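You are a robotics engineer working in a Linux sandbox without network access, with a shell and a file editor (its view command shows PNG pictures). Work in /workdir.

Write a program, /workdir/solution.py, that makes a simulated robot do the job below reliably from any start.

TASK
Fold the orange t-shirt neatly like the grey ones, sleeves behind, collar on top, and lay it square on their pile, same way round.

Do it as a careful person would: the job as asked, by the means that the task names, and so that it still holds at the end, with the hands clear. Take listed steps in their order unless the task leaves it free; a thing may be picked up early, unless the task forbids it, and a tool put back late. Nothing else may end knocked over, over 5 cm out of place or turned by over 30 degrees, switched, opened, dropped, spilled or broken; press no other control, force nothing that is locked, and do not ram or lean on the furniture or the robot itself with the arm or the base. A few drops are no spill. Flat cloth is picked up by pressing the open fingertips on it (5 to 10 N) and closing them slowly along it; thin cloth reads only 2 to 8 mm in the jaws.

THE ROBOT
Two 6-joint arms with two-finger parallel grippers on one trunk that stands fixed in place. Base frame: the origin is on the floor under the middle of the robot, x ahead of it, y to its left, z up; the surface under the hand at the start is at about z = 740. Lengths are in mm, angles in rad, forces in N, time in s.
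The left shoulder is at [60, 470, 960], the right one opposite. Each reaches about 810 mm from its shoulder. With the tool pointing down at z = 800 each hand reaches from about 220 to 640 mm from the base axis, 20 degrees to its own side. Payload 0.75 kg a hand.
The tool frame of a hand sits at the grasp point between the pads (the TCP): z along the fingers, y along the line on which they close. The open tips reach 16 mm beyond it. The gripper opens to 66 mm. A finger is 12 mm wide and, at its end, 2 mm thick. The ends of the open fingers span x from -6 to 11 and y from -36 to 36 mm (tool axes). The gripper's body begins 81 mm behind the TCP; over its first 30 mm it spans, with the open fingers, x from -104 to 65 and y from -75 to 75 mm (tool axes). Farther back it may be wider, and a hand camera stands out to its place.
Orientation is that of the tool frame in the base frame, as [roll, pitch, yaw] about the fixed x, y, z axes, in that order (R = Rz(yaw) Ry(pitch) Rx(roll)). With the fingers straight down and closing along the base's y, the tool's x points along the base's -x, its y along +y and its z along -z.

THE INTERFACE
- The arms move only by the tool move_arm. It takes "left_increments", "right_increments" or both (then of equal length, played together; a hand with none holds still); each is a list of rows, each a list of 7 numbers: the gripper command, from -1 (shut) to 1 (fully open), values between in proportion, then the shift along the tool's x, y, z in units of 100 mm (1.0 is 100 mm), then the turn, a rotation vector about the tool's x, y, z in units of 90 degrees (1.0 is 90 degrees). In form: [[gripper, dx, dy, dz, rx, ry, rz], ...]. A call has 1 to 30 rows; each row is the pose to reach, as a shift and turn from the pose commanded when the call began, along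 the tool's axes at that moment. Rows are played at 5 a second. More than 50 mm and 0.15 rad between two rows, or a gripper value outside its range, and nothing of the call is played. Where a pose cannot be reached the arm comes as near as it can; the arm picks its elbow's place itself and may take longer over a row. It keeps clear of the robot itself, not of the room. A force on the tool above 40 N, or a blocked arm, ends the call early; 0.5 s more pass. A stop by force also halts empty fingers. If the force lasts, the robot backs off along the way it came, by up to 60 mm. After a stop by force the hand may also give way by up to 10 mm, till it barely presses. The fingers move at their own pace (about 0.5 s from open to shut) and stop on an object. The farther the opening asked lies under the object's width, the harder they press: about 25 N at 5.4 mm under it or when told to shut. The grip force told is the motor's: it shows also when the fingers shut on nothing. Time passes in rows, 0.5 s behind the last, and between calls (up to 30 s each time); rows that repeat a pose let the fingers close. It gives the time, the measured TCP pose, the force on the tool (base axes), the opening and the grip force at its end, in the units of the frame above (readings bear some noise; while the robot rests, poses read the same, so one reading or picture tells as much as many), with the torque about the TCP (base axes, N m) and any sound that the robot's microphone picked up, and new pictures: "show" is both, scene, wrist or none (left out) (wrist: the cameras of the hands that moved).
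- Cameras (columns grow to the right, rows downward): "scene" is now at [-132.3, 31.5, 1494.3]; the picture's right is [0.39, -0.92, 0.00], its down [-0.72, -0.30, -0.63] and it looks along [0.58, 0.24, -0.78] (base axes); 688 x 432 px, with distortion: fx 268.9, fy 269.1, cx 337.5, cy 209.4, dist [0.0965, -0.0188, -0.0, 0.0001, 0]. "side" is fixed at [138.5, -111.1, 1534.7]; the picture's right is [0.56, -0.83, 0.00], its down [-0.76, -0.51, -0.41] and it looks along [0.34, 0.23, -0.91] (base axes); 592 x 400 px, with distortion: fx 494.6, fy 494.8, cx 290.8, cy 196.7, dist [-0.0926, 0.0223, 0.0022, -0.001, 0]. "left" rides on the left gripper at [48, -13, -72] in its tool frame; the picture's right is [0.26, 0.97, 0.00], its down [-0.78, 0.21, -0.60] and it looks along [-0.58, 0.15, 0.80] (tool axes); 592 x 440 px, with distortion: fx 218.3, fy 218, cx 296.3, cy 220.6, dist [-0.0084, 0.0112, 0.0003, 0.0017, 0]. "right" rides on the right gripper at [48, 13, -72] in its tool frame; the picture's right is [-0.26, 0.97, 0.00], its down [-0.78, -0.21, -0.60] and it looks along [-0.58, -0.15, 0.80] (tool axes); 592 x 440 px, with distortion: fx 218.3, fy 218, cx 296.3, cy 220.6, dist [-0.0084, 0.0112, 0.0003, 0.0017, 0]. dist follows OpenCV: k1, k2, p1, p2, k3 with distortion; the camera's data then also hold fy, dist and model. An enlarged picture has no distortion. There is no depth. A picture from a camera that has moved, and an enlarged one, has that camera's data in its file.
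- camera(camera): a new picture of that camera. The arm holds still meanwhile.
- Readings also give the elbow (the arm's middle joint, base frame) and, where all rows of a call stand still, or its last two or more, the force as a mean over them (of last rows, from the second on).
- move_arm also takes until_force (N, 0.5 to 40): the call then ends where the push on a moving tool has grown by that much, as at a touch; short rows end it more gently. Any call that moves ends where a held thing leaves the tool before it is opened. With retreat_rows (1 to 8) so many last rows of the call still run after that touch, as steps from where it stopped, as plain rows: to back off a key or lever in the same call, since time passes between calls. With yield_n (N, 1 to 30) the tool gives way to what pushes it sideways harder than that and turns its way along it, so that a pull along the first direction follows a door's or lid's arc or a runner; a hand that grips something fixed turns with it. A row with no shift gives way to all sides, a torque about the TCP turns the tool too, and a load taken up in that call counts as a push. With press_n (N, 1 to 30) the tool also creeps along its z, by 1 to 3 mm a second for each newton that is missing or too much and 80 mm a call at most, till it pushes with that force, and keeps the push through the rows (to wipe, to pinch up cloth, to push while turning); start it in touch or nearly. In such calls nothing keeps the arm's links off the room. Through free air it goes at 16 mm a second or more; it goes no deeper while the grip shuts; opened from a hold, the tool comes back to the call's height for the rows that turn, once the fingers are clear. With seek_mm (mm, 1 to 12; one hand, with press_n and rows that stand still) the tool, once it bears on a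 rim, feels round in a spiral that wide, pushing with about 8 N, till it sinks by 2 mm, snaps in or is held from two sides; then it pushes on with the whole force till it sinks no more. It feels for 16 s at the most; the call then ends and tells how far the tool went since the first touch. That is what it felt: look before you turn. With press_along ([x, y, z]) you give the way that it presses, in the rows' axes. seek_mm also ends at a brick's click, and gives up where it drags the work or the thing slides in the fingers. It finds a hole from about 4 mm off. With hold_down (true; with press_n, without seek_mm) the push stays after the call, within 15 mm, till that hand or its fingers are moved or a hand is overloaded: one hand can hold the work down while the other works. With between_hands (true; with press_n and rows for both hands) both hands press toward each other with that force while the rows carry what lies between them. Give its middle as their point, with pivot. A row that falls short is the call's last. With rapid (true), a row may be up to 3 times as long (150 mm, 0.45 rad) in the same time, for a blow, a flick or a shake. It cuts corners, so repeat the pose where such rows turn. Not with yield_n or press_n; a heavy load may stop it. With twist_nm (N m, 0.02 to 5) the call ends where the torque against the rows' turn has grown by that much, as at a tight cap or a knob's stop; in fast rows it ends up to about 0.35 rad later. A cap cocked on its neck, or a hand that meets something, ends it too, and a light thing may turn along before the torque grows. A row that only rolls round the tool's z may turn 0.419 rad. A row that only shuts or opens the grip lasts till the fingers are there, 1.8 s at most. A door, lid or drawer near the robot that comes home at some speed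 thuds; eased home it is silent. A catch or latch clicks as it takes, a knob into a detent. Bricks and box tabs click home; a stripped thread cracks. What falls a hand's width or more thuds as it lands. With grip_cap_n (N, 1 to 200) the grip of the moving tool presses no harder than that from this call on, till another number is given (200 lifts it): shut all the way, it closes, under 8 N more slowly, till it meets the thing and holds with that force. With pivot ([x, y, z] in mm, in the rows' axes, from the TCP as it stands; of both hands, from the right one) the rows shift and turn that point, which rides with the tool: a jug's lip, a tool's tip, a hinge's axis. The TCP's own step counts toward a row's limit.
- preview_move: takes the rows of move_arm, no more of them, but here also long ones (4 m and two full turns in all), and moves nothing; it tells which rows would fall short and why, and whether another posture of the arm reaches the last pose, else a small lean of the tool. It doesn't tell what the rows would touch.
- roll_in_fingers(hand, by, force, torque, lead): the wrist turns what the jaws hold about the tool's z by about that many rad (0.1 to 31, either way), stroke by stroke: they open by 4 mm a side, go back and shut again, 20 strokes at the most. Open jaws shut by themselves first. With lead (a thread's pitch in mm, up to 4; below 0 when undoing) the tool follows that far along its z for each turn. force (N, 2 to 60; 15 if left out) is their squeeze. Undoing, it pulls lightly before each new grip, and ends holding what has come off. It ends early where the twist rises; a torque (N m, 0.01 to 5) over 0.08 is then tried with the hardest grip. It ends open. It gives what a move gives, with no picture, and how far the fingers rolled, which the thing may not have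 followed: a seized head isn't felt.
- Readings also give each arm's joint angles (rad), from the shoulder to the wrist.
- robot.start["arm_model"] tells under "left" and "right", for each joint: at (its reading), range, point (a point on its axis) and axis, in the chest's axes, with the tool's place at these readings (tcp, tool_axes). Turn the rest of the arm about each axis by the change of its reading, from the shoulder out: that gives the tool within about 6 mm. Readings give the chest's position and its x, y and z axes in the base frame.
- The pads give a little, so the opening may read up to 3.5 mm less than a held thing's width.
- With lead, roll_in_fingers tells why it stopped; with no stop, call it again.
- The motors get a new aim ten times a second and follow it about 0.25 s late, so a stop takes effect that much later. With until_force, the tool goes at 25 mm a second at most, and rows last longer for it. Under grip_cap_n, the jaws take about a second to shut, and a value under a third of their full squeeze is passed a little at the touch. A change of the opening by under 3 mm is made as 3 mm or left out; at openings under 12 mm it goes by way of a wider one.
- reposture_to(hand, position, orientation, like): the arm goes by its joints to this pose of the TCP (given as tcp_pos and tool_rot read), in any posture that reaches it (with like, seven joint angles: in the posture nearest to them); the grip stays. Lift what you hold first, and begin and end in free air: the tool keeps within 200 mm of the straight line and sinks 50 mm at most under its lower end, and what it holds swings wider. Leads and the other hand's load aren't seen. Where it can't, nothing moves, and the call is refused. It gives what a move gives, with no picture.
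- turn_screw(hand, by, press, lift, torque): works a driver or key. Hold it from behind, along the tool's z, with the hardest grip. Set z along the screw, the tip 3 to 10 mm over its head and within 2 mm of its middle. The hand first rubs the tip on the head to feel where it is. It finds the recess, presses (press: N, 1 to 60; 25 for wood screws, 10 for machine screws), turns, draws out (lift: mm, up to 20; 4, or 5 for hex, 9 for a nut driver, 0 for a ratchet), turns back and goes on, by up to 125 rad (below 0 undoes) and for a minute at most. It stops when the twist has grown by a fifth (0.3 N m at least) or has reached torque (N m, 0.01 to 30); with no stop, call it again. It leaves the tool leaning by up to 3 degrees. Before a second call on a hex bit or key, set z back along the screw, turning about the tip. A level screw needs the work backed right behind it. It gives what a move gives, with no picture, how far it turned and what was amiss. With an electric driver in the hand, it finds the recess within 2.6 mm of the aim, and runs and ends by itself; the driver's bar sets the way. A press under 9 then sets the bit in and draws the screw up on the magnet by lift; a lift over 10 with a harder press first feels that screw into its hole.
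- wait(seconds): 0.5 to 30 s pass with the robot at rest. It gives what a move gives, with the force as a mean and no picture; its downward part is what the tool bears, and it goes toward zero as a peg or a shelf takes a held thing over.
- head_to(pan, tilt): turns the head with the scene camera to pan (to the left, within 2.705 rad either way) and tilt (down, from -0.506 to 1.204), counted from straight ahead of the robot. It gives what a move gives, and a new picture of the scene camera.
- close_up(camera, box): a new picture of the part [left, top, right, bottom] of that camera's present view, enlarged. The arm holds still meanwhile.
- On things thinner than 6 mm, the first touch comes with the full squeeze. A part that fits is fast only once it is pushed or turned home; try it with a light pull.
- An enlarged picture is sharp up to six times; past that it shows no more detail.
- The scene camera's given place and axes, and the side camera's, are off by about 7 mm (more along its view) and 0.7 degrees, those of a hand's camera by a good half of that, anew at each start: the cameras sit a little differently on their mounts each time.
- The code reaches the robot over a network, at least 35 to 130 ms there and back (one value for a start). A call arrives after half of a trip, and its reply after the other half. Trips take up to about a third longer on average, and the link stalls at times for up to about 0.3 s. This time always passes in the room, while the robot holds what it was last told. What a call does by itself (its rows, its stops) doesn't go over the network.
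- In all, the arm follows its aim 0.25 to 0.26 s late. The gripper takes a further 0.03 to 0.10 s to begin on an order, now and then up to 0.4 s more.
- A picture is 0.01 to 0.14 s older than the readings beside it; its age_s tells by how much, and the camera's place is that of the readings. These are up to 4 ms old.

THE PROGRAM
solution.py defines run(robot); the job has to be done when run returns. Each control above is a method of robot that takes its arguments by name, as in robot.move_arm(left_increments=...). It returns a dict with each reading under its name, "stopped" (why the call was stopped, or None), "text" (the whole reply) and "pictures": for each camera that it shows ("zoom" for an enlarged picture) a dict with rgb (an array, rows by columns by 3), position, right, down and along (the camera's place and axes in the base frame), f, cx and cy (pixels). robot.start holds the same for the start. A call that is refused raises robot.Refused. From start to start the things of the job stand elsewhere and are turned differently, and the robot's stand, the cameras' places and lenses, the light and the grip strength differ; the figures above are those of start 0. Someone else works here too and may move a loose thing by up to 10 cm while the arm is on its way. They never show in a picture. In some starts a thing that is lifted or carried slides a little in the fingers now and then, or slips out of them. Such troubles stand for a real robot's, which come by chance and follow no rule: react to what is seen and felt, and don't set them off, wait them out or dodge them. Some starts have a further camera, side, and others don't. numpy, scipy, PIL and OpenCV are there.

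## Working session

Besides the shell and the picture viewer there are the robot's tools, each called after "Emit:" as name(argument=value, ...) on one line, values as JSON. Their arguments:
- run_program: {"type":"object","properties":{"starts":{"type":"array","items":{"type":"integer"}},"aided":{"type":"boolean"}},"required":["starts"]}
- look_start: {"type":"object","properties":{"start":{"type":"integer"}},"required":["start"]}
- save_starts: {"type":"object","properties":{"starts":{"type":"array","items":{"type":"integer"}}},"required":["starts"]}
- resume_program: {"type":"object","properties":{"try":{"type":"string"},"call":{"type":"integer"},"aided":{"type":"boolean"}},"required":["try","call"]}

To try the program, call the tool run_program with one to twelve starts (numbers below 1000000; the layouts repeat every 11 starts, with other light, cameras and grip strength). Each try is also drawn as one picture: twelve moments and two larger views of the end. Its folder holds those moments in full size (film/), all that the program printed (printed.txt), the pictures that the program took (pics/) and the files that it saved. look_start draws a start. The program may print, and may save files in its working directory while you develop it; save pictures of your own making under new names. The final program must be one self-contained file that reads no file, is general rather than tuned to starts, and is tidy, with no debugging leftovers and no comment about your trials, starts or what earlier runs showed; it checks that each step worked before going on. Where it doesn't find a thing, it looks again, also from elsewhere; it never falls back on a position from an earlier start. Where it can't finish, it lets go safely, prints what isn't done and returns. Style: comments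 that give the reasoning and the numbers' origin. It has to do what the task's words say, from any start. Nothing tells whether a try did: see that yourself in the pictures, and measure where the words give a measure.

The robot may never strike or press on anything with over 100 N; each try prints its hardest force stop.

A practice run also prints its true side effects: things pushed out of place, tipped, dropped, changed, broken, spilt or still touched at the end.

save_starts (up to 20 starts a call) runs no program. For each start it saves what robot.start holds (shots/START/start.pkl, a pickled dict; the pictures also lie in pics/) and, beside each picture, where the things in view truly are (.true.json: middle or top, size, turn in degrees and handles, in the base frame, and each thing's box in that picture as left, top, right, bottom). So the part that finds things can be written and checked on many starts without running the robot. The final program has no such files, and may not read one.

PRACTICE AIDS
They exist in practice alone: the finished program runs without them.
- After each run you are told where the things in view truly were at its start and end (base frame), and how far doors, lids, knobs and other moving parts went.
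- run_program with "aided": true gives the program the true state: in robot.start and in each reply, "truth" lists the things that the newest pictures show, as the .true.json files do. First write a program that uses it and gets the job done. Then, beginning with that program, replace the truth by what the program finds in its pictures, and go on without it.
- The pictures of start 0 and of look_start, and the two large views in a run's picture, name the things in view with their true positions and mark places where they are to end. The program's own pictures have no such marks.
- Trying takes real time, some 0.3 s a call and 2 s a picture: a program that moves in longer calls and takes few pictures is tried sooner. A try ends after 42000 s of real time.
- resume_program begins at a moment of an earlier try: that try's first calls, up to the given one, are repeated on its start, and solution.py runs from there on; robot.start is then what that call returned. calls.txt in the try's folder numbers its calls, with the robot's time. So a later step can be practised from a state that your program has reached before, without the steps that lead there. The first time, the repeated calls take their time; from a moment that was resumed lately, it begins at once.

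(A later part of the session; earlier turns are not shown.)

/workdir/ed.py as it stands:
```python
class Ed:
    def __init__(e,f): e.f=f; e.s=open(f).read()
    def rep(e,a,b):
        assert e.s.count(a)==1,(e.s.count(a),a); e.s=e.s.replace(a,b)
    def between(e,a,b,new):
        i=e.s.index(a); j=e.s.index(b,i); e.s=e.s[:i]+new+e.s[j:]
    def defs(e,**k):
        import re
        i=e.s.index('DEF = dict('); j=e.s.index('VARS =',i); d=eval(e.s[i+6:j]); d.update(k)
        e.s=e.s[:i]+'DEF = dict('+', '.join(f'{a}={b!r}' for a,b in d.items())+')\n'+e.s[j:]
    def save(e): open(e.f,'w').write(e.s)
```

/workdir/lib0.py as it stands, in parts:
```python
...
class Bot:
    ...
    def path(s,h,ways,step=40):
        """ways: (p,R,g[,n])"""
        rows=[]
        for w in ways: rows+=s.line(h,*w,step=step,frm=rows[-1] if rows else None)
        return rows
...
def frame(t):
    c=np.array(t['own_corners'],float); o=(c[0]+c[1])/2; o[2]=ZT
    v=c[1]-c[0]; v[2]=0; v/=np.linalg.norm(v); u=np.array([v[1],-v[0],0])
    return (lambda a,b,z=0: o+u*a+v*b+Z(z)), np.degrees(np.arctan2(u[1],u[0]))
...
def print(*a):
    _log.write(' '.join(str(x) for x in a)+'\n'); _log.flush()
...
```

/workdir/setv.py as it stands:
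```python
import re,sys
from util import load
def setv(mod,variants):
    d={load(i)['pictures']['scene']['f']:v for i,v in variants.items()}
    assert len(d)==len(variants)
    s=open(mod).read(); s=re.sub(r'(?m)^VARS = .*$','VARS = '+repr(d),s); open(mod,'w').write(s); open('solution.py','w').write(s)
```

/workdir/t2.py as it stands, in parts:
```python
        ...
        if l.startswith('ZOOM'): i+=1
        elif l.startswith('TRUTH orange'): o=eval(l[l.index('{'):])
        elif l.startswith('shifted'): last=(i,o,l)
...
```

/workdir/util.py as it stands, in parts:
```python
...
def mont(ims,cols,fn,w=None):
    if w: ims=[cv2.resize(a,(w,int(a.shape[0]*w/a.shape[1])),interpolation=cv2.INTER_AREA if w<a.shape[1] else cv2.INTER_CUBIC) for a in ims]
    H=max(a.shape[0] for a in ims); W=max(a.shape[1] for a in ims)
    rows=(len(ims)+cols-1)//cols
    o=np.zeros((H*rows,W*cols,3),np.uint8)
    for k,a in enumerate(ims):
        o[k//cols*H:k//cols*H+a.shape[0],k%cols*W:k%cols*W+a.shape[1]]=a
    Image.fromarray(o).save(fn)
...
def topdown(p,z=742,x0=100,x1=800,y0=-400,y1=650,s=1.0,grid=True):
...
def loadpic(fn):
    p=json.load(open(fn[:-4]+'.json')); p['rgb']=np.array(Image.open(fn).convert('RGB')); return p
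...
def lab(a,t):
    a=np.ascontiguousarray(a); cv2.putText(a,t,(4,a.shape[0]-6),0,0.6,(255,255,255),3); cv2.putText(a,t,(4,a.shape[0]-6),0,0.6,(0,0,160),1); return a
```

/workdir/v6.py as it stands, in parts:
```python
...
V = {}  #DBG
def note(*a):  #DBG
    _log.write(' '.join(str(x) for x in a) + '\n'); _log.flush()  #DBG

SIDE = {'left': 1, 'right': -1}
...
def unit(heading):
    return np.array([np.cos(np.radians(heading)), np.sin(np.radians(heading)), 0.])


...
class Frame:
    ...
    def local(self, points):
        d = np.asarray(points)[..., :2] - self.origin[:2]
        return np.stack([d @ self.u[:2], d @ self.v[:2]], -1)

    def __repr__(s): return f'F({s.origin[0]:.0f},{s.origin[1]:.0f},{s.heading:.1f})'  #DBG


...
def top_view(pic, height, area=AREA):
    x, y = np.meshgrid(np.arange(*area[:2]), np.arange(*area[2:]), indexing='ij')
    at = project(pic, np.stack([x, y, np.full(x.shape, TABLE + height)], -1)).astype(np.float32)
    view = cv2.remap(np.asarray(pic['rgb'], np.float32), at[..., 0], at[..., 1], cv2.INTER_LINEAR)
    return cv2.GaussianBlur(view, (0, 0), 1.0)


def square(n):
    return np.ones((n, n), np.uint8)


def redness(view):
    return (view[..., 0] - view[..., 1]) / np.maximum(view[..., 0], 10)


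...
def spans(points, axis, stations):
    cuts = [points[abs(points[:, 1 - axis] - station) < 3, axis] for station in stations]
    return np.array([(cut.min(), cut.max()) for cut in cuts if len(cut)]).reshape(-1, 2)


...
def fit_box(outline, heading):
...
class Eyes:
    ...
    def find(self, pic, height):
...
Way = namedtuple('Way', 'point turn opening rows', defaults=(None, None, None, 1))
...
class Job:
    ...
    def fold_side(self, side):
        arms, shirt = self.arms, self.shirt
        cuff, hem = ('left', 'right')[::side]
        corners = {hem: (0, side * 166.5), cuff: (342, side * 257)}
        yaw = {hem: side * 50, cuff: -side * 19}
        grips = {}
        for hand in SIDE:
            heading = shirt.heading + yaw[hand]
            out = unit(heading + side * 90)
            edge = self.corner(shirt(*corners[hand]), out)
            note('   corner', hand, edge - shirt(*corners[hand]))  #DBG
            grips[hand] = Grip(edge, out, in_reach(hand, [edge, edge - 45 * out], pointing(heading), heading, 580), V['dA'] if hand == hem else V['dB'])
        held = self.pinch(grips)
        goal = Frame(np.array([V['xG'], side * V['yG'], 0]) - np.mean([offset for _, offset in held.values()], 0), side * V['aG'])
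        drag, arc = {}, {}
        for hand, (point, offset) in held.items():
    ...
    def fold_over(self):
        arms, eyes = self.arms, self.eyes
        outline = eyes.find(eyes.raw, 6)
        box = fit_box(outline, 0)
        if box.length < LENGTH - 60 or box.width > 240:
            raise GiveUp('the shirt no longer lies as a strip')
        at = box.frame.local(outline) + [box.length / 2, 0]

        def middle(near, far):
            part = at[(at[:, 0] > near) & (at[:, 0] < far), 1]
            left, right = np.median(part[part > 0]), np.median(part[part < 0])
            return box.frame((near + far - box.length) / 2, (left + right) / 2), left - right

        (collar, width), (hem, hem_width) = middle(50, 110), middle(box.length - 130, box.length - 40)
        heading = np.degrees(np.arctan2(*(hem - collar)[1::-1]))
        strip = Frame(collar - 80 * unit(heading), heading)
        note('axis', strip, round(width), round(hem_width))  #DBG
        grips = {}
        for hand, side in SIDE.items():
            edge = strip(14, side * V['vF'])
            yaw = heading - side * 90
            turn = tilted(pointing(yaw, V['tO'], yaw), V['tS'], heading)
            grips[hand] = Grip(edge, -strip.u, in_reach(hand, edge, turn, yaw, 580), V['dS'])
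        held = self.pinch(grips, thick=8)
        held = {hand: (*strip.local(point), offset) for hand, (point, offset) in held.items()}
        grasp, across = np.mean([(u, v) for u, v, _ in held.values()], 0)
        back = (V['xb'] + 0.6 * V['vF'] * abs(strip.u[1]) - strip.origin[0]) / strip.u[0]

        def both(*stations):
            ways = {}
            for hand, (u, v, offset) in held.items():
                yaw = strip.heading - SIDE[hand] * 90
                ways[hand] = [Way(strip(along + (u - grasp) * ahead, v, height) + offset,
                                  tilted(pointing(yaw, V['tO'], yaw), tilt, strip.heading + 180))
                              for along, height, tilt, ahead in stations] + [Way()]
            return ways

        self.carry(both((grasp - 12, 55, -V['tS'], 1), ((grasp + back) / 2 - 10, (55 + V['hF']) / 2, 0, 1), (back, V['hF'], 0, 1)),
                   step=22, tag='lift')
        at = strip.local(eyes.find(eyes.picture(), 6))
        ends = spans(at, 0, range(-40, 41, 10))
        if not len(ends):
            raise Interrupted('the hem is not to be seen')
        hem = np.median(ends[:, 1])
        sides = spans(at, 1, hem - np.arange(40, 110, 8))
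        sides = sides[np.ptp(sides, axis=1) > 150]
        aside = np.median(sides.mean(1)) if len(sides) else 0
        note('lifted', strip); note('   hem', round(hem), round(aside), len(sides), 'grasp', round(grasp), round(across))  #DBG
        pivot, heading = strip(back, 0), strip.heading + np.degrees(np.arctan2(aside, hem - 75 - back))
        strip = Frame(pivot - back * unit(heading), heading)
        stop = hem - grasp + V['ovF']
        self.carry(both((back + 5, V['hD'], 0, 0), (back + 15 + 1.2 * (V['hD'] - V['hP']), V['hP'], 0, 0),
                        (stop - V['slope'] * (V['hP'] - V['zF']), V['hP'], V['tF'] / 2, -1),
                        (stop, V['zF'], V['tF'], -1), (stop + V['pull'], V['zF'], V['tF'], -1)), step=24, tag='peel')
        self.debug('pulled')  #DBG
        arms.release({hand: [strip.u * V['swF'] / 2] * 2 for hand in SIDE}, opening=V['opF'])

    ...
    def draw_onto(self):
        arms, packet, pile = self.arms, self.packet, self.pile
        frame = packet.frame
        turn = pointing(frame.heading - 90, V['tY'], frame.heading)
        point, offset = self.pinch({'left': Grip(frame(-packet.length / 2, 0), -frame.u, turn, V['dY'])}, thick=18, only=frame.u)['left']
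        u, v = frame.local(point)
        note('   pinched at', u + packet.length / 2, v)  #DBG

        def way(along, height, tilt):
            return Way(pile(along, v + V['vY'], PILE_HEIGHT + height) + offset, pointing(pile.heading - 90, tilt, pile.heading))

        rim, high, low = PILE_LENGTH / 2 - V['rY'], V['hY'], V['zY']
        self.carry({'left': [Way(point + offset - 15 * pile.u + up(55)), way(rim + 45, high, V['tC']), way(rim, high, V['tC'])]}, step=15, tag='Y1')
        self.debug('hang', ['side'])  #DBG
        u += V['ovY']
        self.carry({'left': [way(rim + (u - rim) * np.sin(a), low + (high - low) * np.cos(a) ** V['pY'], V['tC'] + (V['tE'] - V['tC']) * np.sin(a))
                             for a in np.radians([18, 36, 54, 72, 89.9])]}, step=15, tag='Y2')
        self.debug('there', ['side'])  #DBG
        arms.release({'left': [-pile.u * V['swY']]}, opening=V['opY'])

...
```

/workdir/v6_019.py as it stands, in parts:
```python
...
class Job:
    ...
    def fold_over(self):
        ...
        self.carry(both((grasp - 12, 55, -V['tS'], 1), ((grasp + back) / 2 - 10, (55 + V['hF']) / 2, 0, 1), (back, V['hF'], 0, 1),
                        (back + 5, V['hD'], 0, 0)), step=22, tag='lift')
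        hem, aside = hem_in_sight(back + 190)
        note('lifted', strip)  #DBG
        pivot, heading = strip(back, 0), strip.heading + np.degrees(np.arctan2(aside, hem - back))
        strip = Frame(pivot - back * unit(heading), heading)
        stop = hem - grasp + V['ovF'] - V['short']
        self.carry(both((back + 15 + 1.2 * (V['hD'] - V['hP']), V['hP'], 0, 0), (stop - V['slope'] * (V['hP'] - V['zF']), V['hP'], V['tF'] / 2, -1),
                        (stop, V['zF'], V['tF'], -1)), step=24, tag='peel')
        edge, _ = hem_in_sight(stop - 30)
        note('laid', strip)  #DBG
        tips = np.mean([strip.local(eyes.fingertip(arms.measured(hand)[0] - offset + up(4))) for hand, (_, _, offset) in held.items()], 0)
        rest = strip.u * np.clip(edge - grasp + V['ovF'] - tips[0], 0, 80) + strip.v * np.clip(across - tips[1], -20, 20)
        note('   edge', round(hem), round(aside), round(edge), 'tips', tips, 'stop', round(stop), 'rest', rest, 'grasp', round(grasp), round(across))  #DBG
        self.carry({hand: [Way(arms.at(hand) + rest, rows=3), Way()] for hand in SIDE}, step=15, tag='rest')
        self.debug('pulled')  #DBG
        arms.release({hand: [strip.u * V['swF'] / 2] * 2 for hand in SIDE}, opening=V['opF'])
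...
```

View /workdir/tmp/a.png

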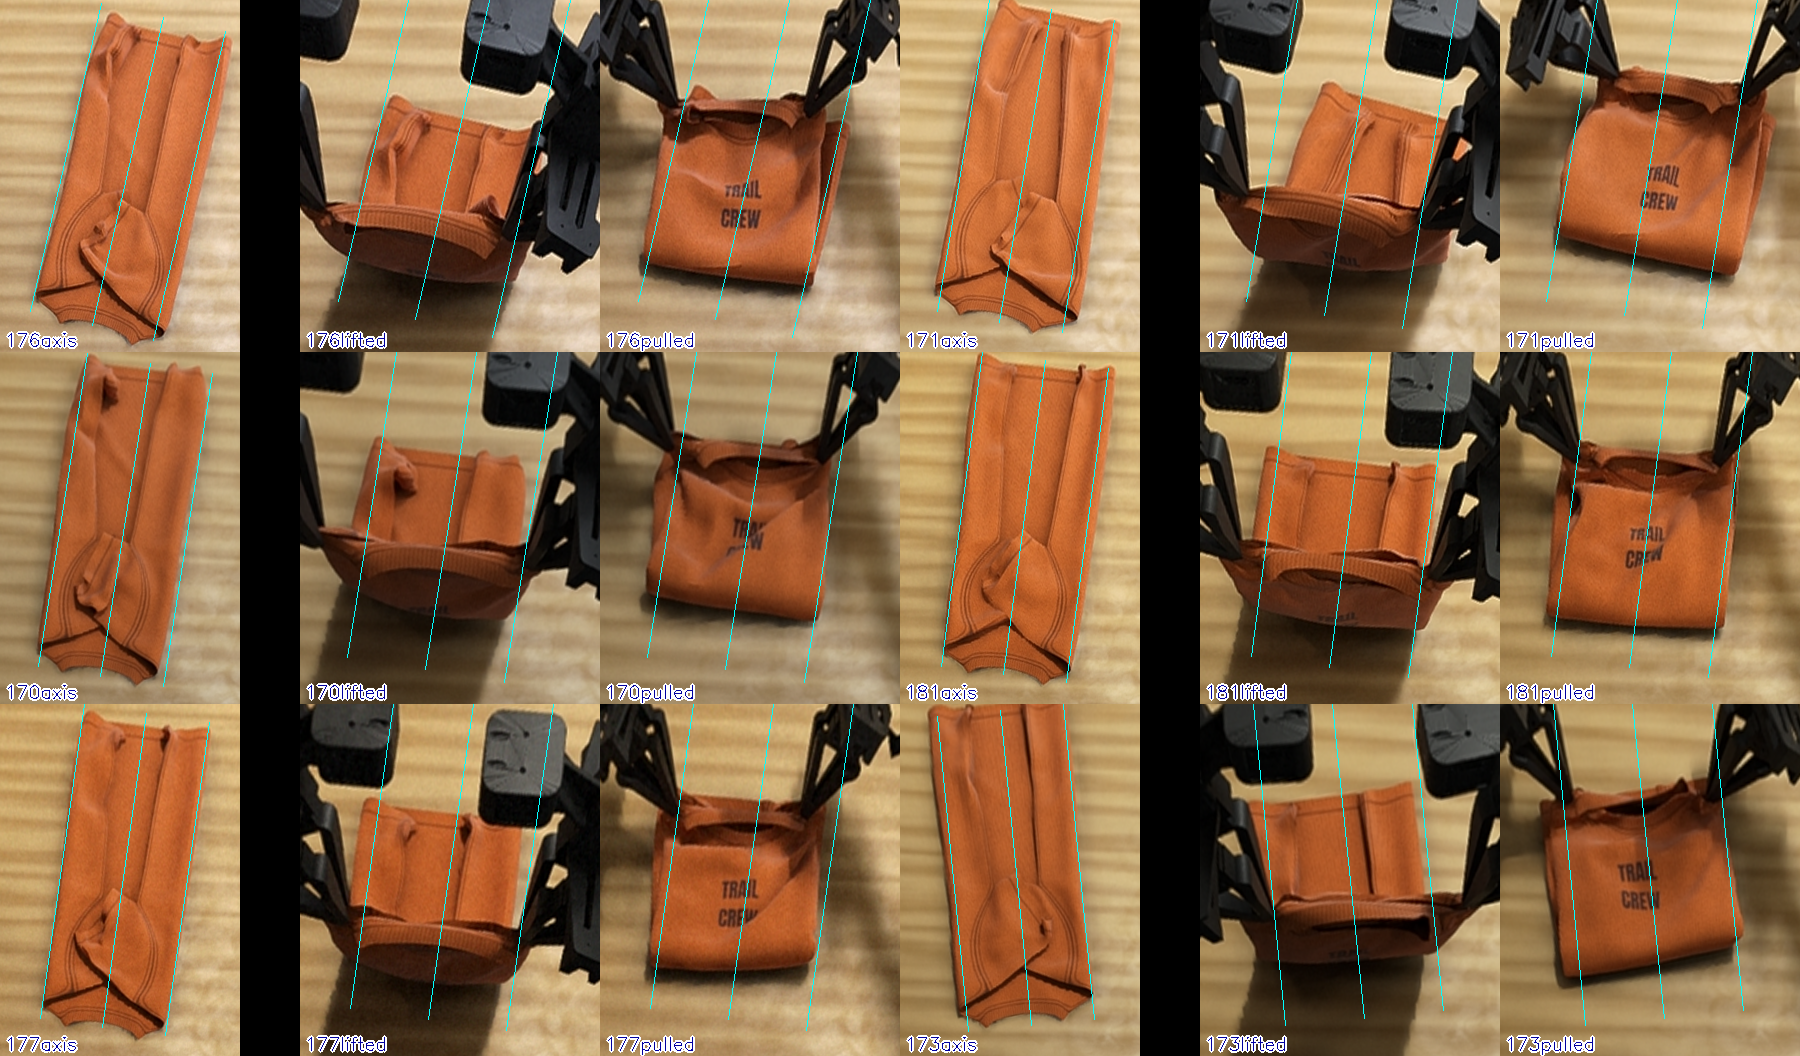

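```bash
cd /workdir; cat > wid.py <<'E'
import sys,re,glob,numpy as np
W={1:[],-1:[]}
for run in sys.argv[1].split(','):
  for d in sorted(glob.glob(f'runs/{run}_start*')):
    t=open(d+'/log.txt').read(); m=re.search(r'axis F\((-?\d+),(-?\d+),(-?[\d.]+)\) (\d+) (\d+)',t)
    if m: W[1 if float(m[3])>0 else -1].append((int(d[-3:]),int(m[4]),int(m[5])))
for k,v in W.items(): print(k,v,np.mean(v,0)[1:],np.std(v,0)[1:])
E
python3 wid.py 019,020; for s in 171 178; do grep -E '^(   corner|   miss|pinch|arc|MISSED|shirt)' runs/020_start$s/log.txt | head -24 | cut -c1-120; done; python3 m7.py 020 170,171,174,176,178,179 'shirt.*out:1:745,strip:0:748' 250,200 6 tmp/a.png
```

```text
1 [(161, 192, 194), (162, 201, 184), (164, 180, 192), (167, 199, 186), (172, 173, 190), (173, 189, 193), (175, 202, 187), (178, 191, 176)] [190.875 187.75 ] [9.58432966 5.53962995]
-1 [(158, 187, 171), (159, 184, 191), (160, 193, 167), (163, 180, 169), (165, 196, 179), (166, 188, 189), (168, 192, 179), (169, 199, 179), (170, 177, 186), (171, 207, 190), (174, 188, 185), (176, 195, 197), (177, 181, 188), (179, 189, 169), (180, 190, 173), (181, 189, 199)] [189.6875 181.9375] [7.27769495 9.87717539]
shirt F(213,81,-2.8) 1.0005577234218745 0.8932340161390441
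shirt F(213,81,-2.8) 0.8932340161390441 -1
shirt F(301,74,-2.6) 0.9876084262701363 -1
shirt F(300,74,-2.9) 1.0 out 253.78614996130966
   corner left [2.2 1.7 0. ]
   corner right [-0.1  0.2  0. ]
   miss left [-1.6  3.1  0. ]
   miss right [-3.4 -0.5  0. ]
pinch    t=31.2 l p=[324.8 -56.2 753.3] e=[  0.    5.9 -18.3] tilt=6 F=[ 4.1 -7.5 -3.5] w=3.4 ff=5.9
pinch    t=31.2 r p=[ 609.2 -164.3  748.4] e=[ -6.1  -1.7 -18.9] tilt=15 F=[ 4.3  1.4 -4.3] w=3.1 ff=5.8
arc      t=36.8 l p=[314.4 -86.8 766.5] e=[ 2.9 -0.1  1.5] tilt=45 F=[ 0.3 -0.5  0.2] w=3.1 ff=5.2
arc      t=36.8 r p=[612.3 -62.7 758.4] e=[-0.4 -1.4  0.4] tilt=33 F=[-7.1 -6.   2.4] w=3.1 ff=5.8
shirt F(284,-36,-5.5) 0.9989429175475687 out 105.20951579067095
shirt F(284,-36,-5.5) 1.0 out 257.6989227565835
   corner left [0.5 1.2 0. ]
   corner right [-0.6  0.6  0. ]
   miss left [-3.  -1.4  0. ]
   miss right [-2.8 -3.9  0. ]
pinch    t=61.3 l p=[638.5 160.9 753.7] e=[ -2.3   4.5 -18.3] tilt=19 F=[11.8 -6.9 -3.9] w=2.6 ff=5.5
pinch    t=61.3 r p=[327.4  97.1 755.5] e=[ -0.2  -2.1 -14. ] tilt=19 F=[ 3.9 10.6 -4.2] w=3.6 ff=6.5
arc      t=67.1 l p=[621.4  60.6 763.9] e=[ 1.2  3.  -0.1] tilt=35 F=[-7.2  6.6  2. ] w=2.6 ff=5.2
arc      t=67.1 r p=[303.3  87.1 770.9] e=[0.4 4.  5.9] tilt=46 F=[-0.7 -0.4  2.4] w=3.6 ff=6.5
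   miss left [1.9 0.1 0. ]
   miss right [1.4 1.5 0. ]
shirt F(221,-54,3.0) 1.0027168376847293 0.9273291925465839
shirt F(221,-54,3.0) 0.9298136645962732 1
shirt F(304,-51,3.5) 0.9857673267326733 1
shirt F(304,-51,3.6) 1.0 out 250.97105988917116
   corner left [-0.9 -3.2  0. ]
   corner right [ 0.5 -0.3  0. ]
   miss left [ 1.9 -0.6  0. ]
   miss right [-4.   0.8  0. ]
pinch    t=29.4 l p=[604.9 194.6 752.4] e=[ -2.9   1.3 -16. ] tilt=12 F=[12.  -6.2 -4.4] w=3.9 ff=4.8
pinch    t=29.4 r p=[321.8  86.2 749.3] e=[ -1.9  -5.8 -19.6] tilt=12 F=[ 1.9  3.9 -3.8] w=3.1 ff=33.0
arc      t=34.3 l p=[603.9  63.2 760.1] e=[-1.5  2.8 -0.9] tilt=33 F=[-8.8  6.9  3. ] w=3.9 ff=5.0
arc      t=34.3 r p=[312.2  94.4 767.5] e=[-0.6  3.   2.5] tilt=45 F=[1.8 1.7 0.3] w=2.7 ff=32.8
shirt F(274,48,3.3) 1.0 out 98.7853926684554
shirt F(274,47,3.3) 1.0 out 259.54755387424086
   corner left [-0.6 -0.5  0. ]
   corner right [ 1.6 -3.9  0. ]
   miss left [-1.5  4.1  0. ]
   miss right [-2.9 -5.2  0. ]
pinch    t=53.3 l p=[312.5 -84.3 752.9] e=[ -0.2   2.1 -14.1] tilt=14 F=[  4.3 -10.6  -4.3] w=2.7 ff=4.0
pinch    t=53.3 r p=[ 614.8 -164.4  750.2] e=[ -4.3  -4.  -21.6] tilt=15 F=[ 7.4  4.3 -3.4] w=3.1 ff=7.2
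arc      t=58.7 l p=[308.2 -85.8 772.3] e=[ 1.4 -4.3  7.3] tilt=46 F=[ 1.2 -1.8  1.7] w=2.7 ff=3.5
arc      t=58.7 r p=[615.3 -64.7 766.8] e=[-0.7 -1.5 -0.2] tilt=35 F=[-8.  -5.7  2.5] w=3.1 ff=7.0
   miss left [ 2.4 -6.1  0. ]
   miss right [1.6 1.8 0. ]
```

View /workdir/tmp/a.png

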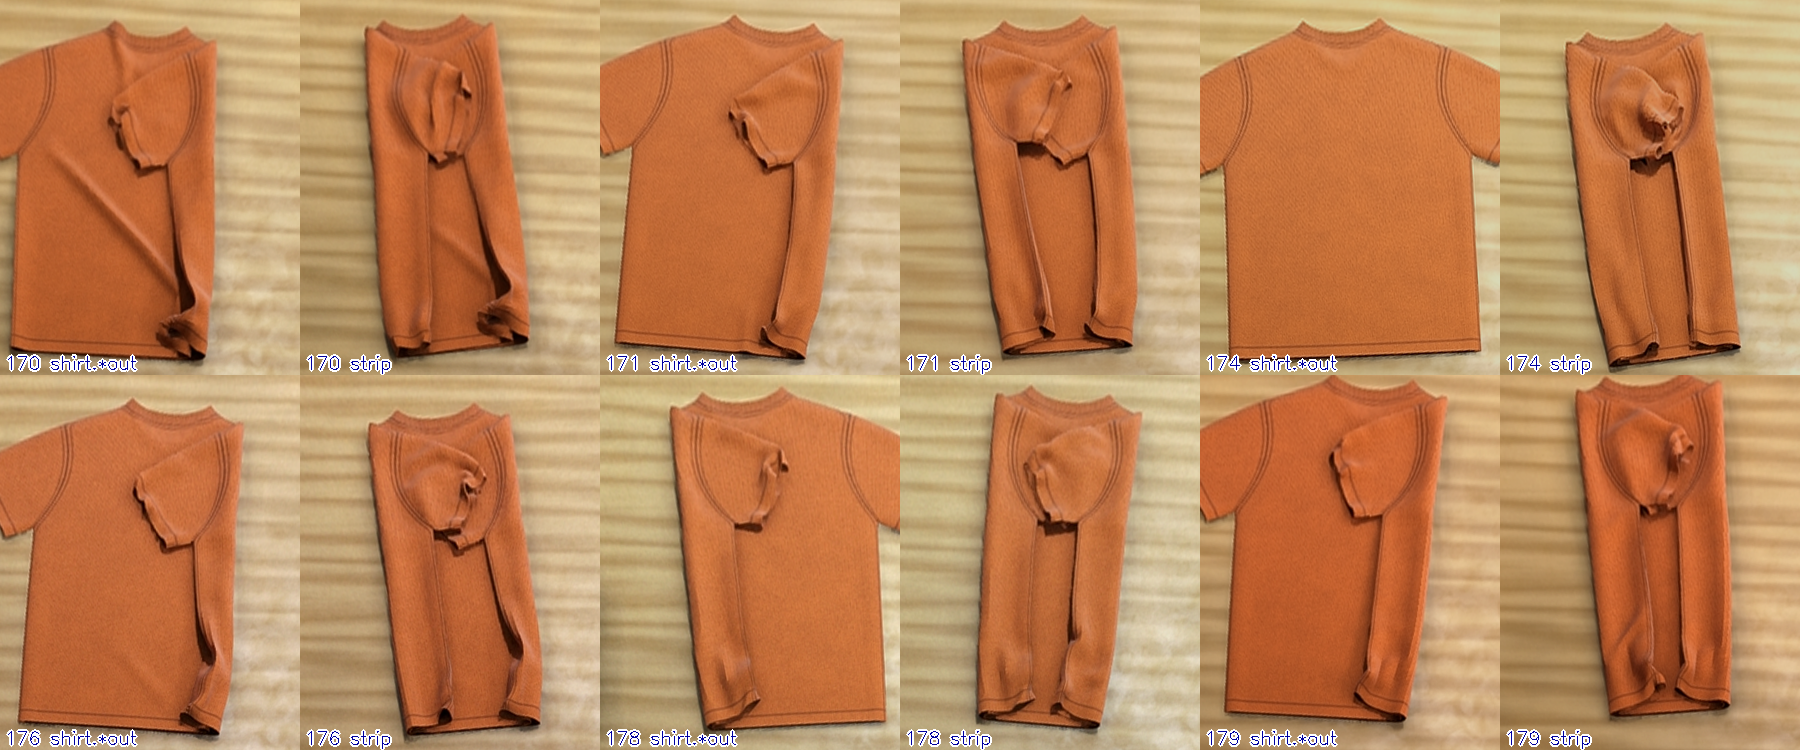

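```bash
cd /workdir; cat > t3.py <<'E'
import sys,os,re
os.chdir('/workdir/tmp'); sys.path.insert(0,'/workdir')
import v6 as M
os.chdir('/workdir')
from util import *
def data(runs):
  for d in sorted(sum([glob.glob(f'runs/{r}_start*') for r in runs],[])):
    L=sorted(glob.glob(d+'/pics/*_zoom.png')); i=-1; st=None; ab=None
    T=open(d+'/log.txt').read().split('\n')
    for l in T:
        if l.startswith('ZOOM'): i+=1
        elif l.startswith('shifted'): st=i; ab=None
        elif l.startswith('above') and st is not None and ab is None: ab=(np.array(re.search(r'p=\[(.*?)\]',l)[1].split(),float),i+1)
    if ab: yield d,L[st],L[ab[1]],ab[0],T
if __name__=='__main__':
    ims=[]
    for d,f0,f1,p,T in list(data(['020'])):
        a=np.ascontiguousarray(topdown(loadpic(f1),z=p[2]-4,x0=p[0]-90,x1=p[0]+70,y0=p[1]-80,y1=p[1]+80,s=1.85,grid=False)); cv2.circle(a,(148,int((70+30)*1.85)),3,(0,255,255),-1); ims.append(lab(a,d[-3:]+f' {p[2]:.0f}'))
    mont(ims,6,'tmp/a.png')
E
python3 t3.py
```

```text
(no output)
```

View /workdir/tmp/a.png

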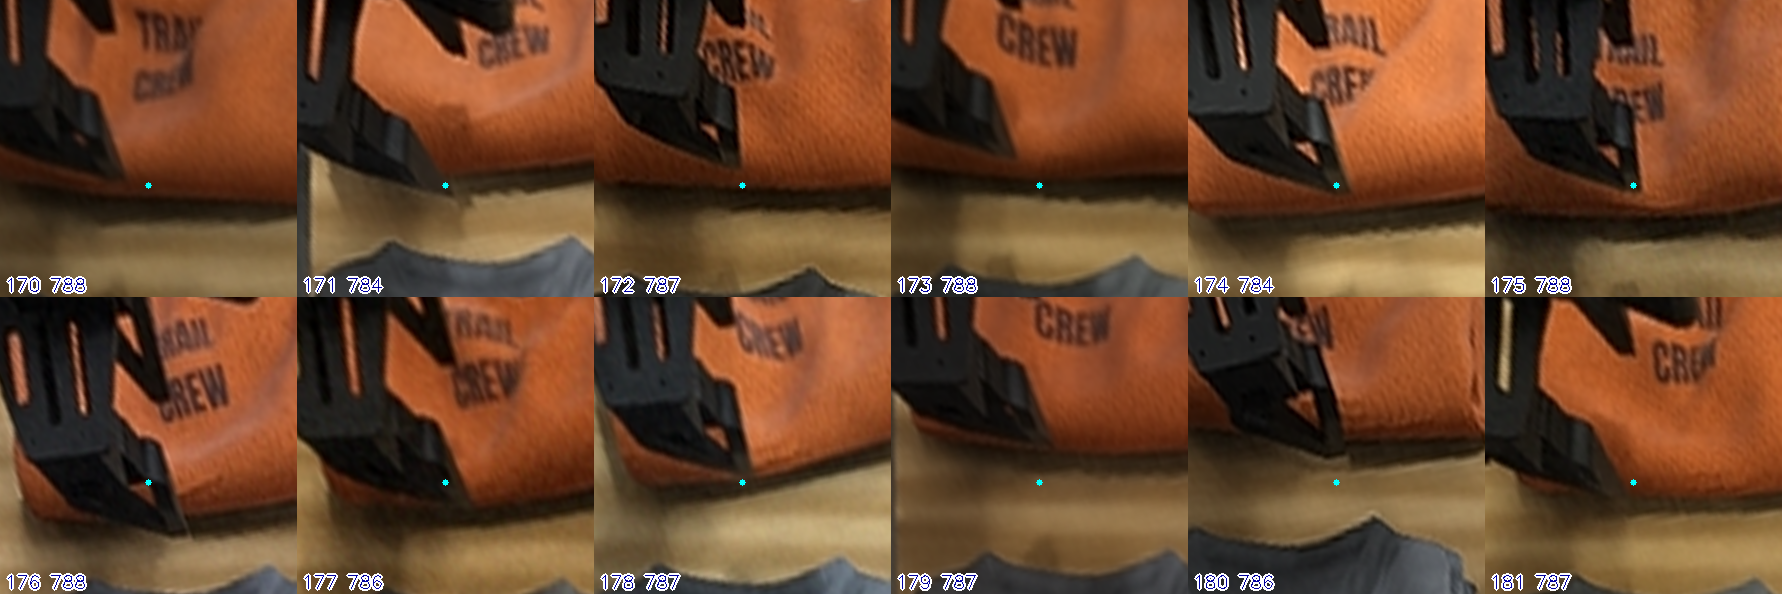

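```bash
cd /workdir; cat > t4.py <<'E'
from t3 import *
def order(c):
    c=np.array(c)[:,:2]; m=c.mean(0); return c[np.lexsort((c[:,1]>m[1],c[:,0]>m[0]))]
R=[]
P=lambda l:np.array(re.search(r'p=\[(.*?)\]',l)[1].split(),float)
for d,f0,f1,p,T in data(['017','019','020']):
    e=M.Eyes.__new__(M.Eyes); e.along=np.zeros(3); e.aside=np.zeros(3); e.orange=.35
    b=M.fit_box(e.find(loadpic(f0),12),0)
    k=max(i for i,l in enumerate(T) if l.startswith('pinch ')); pr=P([l for l in T[:k] if l.startswith(('press','trim'))][-1])
    h=p[2]-pr[2]
    x,y=np.round(p[:2]).astype(int); area=(x-75,x+15,y-45,y+45)
    v=M.top_view(loadpic(f1),h,area); red=v[...,0]
    black=(red<0.3*np.percentile(red,80))&(M.redness(v)<0.3)
    black=cv2.morphologyEx(black.astype(np.uint8),cv2.MORPH_OPEN,M.square(3))
    n,lb,st,_=cv2.connectedComponentsWithStats(black)
    if n<2: print(d,'none'); continue
    pts=np.argwhere(lb==1+np.argmax(st[1:,4]))+np.array(area[::2]); s=pts@[1,1]; tip=pts[s<s.min()+3].mean(0)
    tip=tip+(pr-p)[:2]
    o=[eval(l[l.index('{'):]) for l in T if l.startswith('TRUTH orange')][-1]; g=max([eval(l[l.index('{'):]) for l in T if l.startswith('TRUTH folded')][-2:],key=lambda t:t['centre'][2])
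    F=M.Frame(g['centre'],g['yaw']+90); c=order(F.local(np.array(o['corners'])))
    ax=np.degrees(np.arctan2(*(c[2:].mean(0)-c[:2].mean(0))[::-1])); ed=np.degrees(np.arctan2(c[0,0]-c[1,0],c[1,1]-c[0,1]))
    m=re.findall(r'F\((-?\d+),(-?\d+),(-?[\d.]+)\)',[l for l in T if l.startswith('shifted')][-1]); L=float(re.search(r'(\d+)x',[l for l in T if l.startswith('shifted')][-1])[1])
    old=M.Frame(list(map(float,m[0][:2])),float(m[0][2])); pin=[l for l in T if l.startswith('   pinched at')][-1].split()
    # where the program thought it was, in the new box (camera correction cancels via the outline's middle)
    import v6_020 as O; ob=O.fit_box(e.outline,0); want=b.frame.local(ob.frame(float(pin[2])-L/2,float(pin[3])))[1]
    r=[b.frame.local(tip)[1],want,(ax+ed)/2,c[:2,1].mean(),F.local(o['centre'])[1],b.frame.local(tip)[0]+b.length/2,h]; R.append(r); print(d[-3:],np.round(r),end=' |')
R=np.array(R); print(); print(R.mean(0),R.std(0)); np.set_printoptions(precision=2); print(np.corrcoef(R.T)[:2])
for X in ([0],[1],[0,1]):
    A=np.c_[R[:,X],np.ones(len(R))]; w=np.linalg.lstsq(A,R[:,2:5],rcond=None)[0]; print(X,w.T.tolist().__repr__()[:0],np.round(w.T,2).tolist(),(A@w-R[:,2:5]).std(0))
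E
python3 t4.py
```

```text
146 [  7.  -4.   3.  -4.   3. -15.  40.] |147 [-11.  -6.  -0.  -4.  -5. -15.  40.] |148 [  8.  -3.   1.  -3.  -1. -15.  41.] |149 [ 11.  -0.   7.  -3.  13. -26.  38.] |150 [  9.   0.  -1.  17.  16. -12.  42.] |151 [  1.  -2.  -2.  -2.  -4. -21.  40.] |152 [  4.  -0.  -6.   8.  -3. -20.  41.] |153 [ -6.  -5.  -6.   4.   0. -16.  40.] |154 [ -1.  -2.  -0.  -1.  -5. -25.  42.] |156 [ -2.  -1.  -4.  -4. -11. -27.  41.] |157 [ 12.  -1.   2.   0.   3. -11.  42.] |158 [-11.  -5.  -3.   2.  -2.  -7.  43.] |159 [ 9. -3. -2.  2. -3. -5. 40.] |160 [ 18.   2.   2.   3.   4. -10.  42.] |161 [-3. -2. -2.  8.  4. -8. 34.] |162 [  6.  -4.  -1.   3.   0. -19.  41.] |163 [  7.  -1.  -0.   4.   3. -14.  42.] |164 [ -5.  -3.  -0.  -1.  -1. -16.  39.] |165 [  9.  -1.   4. -10.  -4. -14.  40.] |166 [  6.  -3.  -3.   8.   2. -12.  42.] |167 [ -3.  -3.   2.  -5.   2. -20.  41.] |168 [ 16.   4.   6. -13.  -1. -18.  41.] |169 [ -8.  -2.  -4.  -1. -13. -14.  39.] |170 [  2.  -5.   1.  -2.  -3. -14.  42.] |171 [ 44.  11.   9. -18.  -4. -10.  31.] |172 [ 1. -3. -3. 11. 11. -0. 41.] |173 [ 6. -2.  2. -4.  1. -9. 41.] |174 [-1. -4. -2. 12.  8. -9. 37.] |175 [ 3. -3. -8.  8. -7. -9. 42.] |176 [-17.  -6.   1.  -3.  -1. -11.  38.] |177 [ -9.  -1.   1.  -5.  -5. -28.  40.] |178 [ 18.   5.  13. -18.   3. -20.  41.] |179 [ 11.  -4.   4.   2.   1. -14.  40.] |180 [-19. -11.  -8.   7.  -8. -22.  37.] |181 [ 30.  10.  12. -18.   1. -26.  40.] |
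[  4.   -1.6   0.4  -0.6  -0.2 -15.2  40.1] [12.3  4.1  4.8  8.1  6.   6.6  2.3]
[[ 1.    0.87  0.69 -0.47  0.28  0.03 -0.16]
 [ 0.87  1.    0.71 -0.6   0.15 -0.15 -0.23]]
[0]  [[0.27, -0.7], [-0.31, 0.63], [0.14, -0.75]] [3.44 7.15 5.71]
[1]  [[0.82, 1.7], [-1.18, -2.52], [0.22, 0.15]] [3.37 6.5  5.89]
[0, 1]  [[0.12, 0.5, 0.69], [0.14, -1.55, -3.69], [0.31, -0.6, -2.41]] [3.29 6.44 5.58]
```

```bash
cd /workdir; python3 - <<'E'
from ed import Ed
e=Ed('v6.py')
e.between("        at = box.frame.local(outline) + [box.length / 2, 0]","        grips = {}\n        for hand, side in SIDE.items():\n            edge = strip(14",'''        at = box.frame.local(outline)
        ends = [box.length / 2 * way for way in (-1, 1)]
        stations = np.arange(40, 110, 8)
        shoulders, skirt = (np.median(spans(at, 1, end - np.sign(end) * stations), axis=0) for end in ends)
        slant = np.degrees(np.arctan2(skirt.mean() - shoulders.mean(), box.length - 2 * stations.mean()))
        heading = box.frame.heading + slant
        strip = Frame(box.frame(ends[0] + stations.mean(), shoulders.mean()) - stations.mean() * unit(heading), heading)
        note('axis', strip, round(np.ptp(shoulders)), round(np.ptp(skirt)))  #DBG
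        half = np.clip(np.ptp(shoulders) / 2 - V['vF'], 68, 84)
''')
e.rep("edge = strip(14, side * V['vF'])","edge = strip(12, side * half)")
e.rep("0.6 * V['vF'] * abs(strip.u[1])","0.6 * half * abs(strip.u[1])")
e.rep("ways[hand] = [Way(strip(along + (u - grasp) * ahead, v, height) + offset,","ways[hand] = [Way(strip(along + (u - grasp) * ahead, v + SIDE[hand] * V['spF'] * (1 - ahead / 2) / 1.5, height) + offset,")
e.between("        sides = spans(at, 1, hem - np.arange(40, 110, 8))","        note('lifted', strip)",'''        sides = spans(at, 1, hem - stations)
        free = 1 if strip(hem, 0)[1] < 0 else -1
        aside = np.clip(free * (np.median((free * sides).max(1)) - np.ptp(skirt) / 2), -25, 25)
''')
e.rep("""(stop, V['zF'], V['tF'], -1), (stop + V['pull'], V['zF'], V['tF'], -1))""","(stop, V['zF'], V['tF'], -1))")
e.rep("round(aside), len(sides),","round(aside), np.median(sides, axis=0),")
e.defs(ovF=19,tF=20,hY=62,spF=5,vF=19,aT=180,yT=32,xT=500,dY=40)
e.save()
E
sed -n '/def fold_over/,/# -- step 5/p' v6.py | head -32; python3 fake6.py v6 170,172 2>&1 | cut -c1-200 | tail -3
```

```text
    def fold_over(self):
        arms, eyes = self.arms, self.eyes
        outline = eyes.find(eyes.raw, 6)
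        box = fit_box(outline, 0)
        if box.length < LENGTH - 60 or box.width > 240:
            raise GiveUp('the shirt no longer lies as a strip')
        at = box.frame.local(outline)
        ends = [box.length / 2 * way for way in (-1, 1)]
        stations = np.arange(40, 110, 8)
        shoulders, skirt = (np.median(spans(at, 1, end - np.sign(end) * stations), axis=0) for end in ends)
        slant = np.degrees(np.arctan2(skirt.mean() - shoulders.mean(), box.length - 2 * stations.mean()))
        heading = box.frame.heading + slant
        strip = Frame(box.frame(ends[0] + stations.mean(), shoulders.mean()) - stations.mean() * unit(heading), heading)
        note('axis', strip, round(np.ptp(shoulders)), round(np.ptp(skirt)))  #DBG
        half = np.clip(np.ptp(shoulders) / 2 - V['vF'], 68, 84)
        grips = {}
        for hand, side in SIDE.items():
            edge = strip(12, side * half)
            yaw = heading - side * 90
            turn = tilted(pointing(yaw, V['tO'], yaw), V['tS'], heading)
            grips[hand] = Grip(edge, -strip.u, in_reach(hand, edge, turn, yaw, 580), V['dS'])
        held = self.pinch(grips, thick=8)
        held = {hand: (*strip.local(point), offset) for hand, (point, offset) in held.items()}
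        grasp, across = np.mean([(u, v) for u, v, _ in held.values()], 0)
        back = (V['xb'] + 0.6 * half * abs(strip.u[1]) - strip.origin[0]) / strip.u[0]

        def both(*stations):
            ways = {}
            for hand, (u, v, offset) in held.items():
                yaw = strip.heading - SIDE[hand] * 90
                ways[hand] = [Way(strip(along + (u - grasp) * ahead, v + SIDE[hand] * V['spF'] * (1 - ahead / 2) / 1.5, height) + offset,
                                  tilted(pointing(yaw, V['tO'], yaw), tilt, strip.heading + 180))
170 162 ['   hem 448 0 [-90.  90.] grasp 54 0', 'STEEP left 61 [683.2  57.  771. ]', 'STEEP right 61 [693.8 -94.6 771. ]', 'STEEP left 61 [683.2  57.  771. ]', 'STEEP right 61 [693.8 -94.6 771. ]', 'S
172 163 ['   hem 448 0 [-90.  90.] grasp 54 0', 'STEEP left 53 [683.2 121.  771. ]', 'STEEP right 61 [693.8 -30.6 771. ]', 'STEEP right 61 [693.8 -30.6 771. ]', 'STEEP right 61 [693.8 -30.6 771. ]', '
```

Emit:
save_starts(starts=[182,183,184,185,186,187,188,189,190,191,192,193,194,195,196,197,198,199,200,201])

```text
shots/182: start.pkl, pics/000_scene.true.json, pics/000_right.true.json, pics/000_left.true.json, pics/000_side.true.json
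shots/183: start.pkl, pics/000_scene.true.json, pics/000_right.true.json, pics/000_left.true.json, pics/000_side.true.json
shots/184: start.pkl, pics/000_scene.true.json, pics/000_right.true.json, pics/000_left.true.json, pics/000_side.true.json
shots/185: start.pkl, pics/000_scene.true.json, pics/000_right.true.json, pics/000_left.true.json, pics/000_side.true.json
shots/186: start.pkl, pics/000_scene.true.json, pics/000_right.true.json, pics/000_left.true.json, pics/000_side.true.json
shots/187: start.pkl, pics/000_scene.true.json, pics/000_right.true.json, pics/000_left.true.json, pics/000_side.true.json
shots/188: start.pkl, pics/000_scene.true.json, pics/000_right.true.json, pics/000_left.true.json, pics/000_side.true.json
shots/189: start.pkl, pics/000_scene.true.json, pics/000_right.true.json, pics/000_left.true.json, pics/000_side.true.json
shots/190: start.pkl, pics/000_scene.true.json, pics/000_right.true.json, pics/000_left.true.json, pics/000_side.true.json
shots/191: start.pkl, pics/000_scene.true.json, pics/000_right.true.json, pics/000_left.true.json, pics/000_side.true.json
shots/192: start.pkl, pics/000_scene.true.json, pics/000_right.true.json, pics/000_left.true.json, pics/000_side.true.json
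shots/193: start.pkl, pics/000_scene.true.json, pics/000_right.true.json, pics/000_left.true.json, pics/000_side.true.json
shots/194: start.pkl, pics/000_scene.true.json, pics/000_right.true.json, pics/000_left.true.json, pics/000_side.true.json
shots/195: start.pkl, pics/000_scene.true.json, pics/000_right.true.json, pics/000_left.true.json, pics/000_side.true.json
shots/196: start.pkl, pics/000_scene.true.json, pics/000_right.true.json, pics/000_left.true.json, pics/000_side.true.json
shots/197: start.pkl, pics/000_scene.true.json, pics/000_right.true.json, pics/000_left.true.json, pics/000_side.true.json
shots/198: start.pkl, pics/000_scene.true.json, pics/000_right.true.json, pics/000_left.true.json, pics/000_side.true.json
shots/199: start.pkl, pics/000_scene.true.json, pics/000_right.true.json, pics/000_left.true.json, pics/000_side.true.json
shots/200: start.pkl, pics/000_scene.true.json, pics/000_right.true.json, pics/000_left.true.json, pics/000_side.true.json
shots/201: start.pkl, pics/000_scene.true.json, pics/000_right.true.json, pics/000_left.true.json, pics/000_side.true.json
```

```bash
cd /workdir; python3 - <<'E'
from setv import setv
setv('v6.py',{182:{},183:{},184:{},185:{},186:dict(spF=9),187:dict(spF=9,vF=14),188:dict(spF=9,hY=70),189:dict(vF=14,hY=70),190:dict(spF=0,vF=14),191:dict(spF=9,swF=22),192:dict(tF=12,swF=38,ovF=14),193:dict(zF=26,opF=32)})
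E
```

```text
(no output)
```

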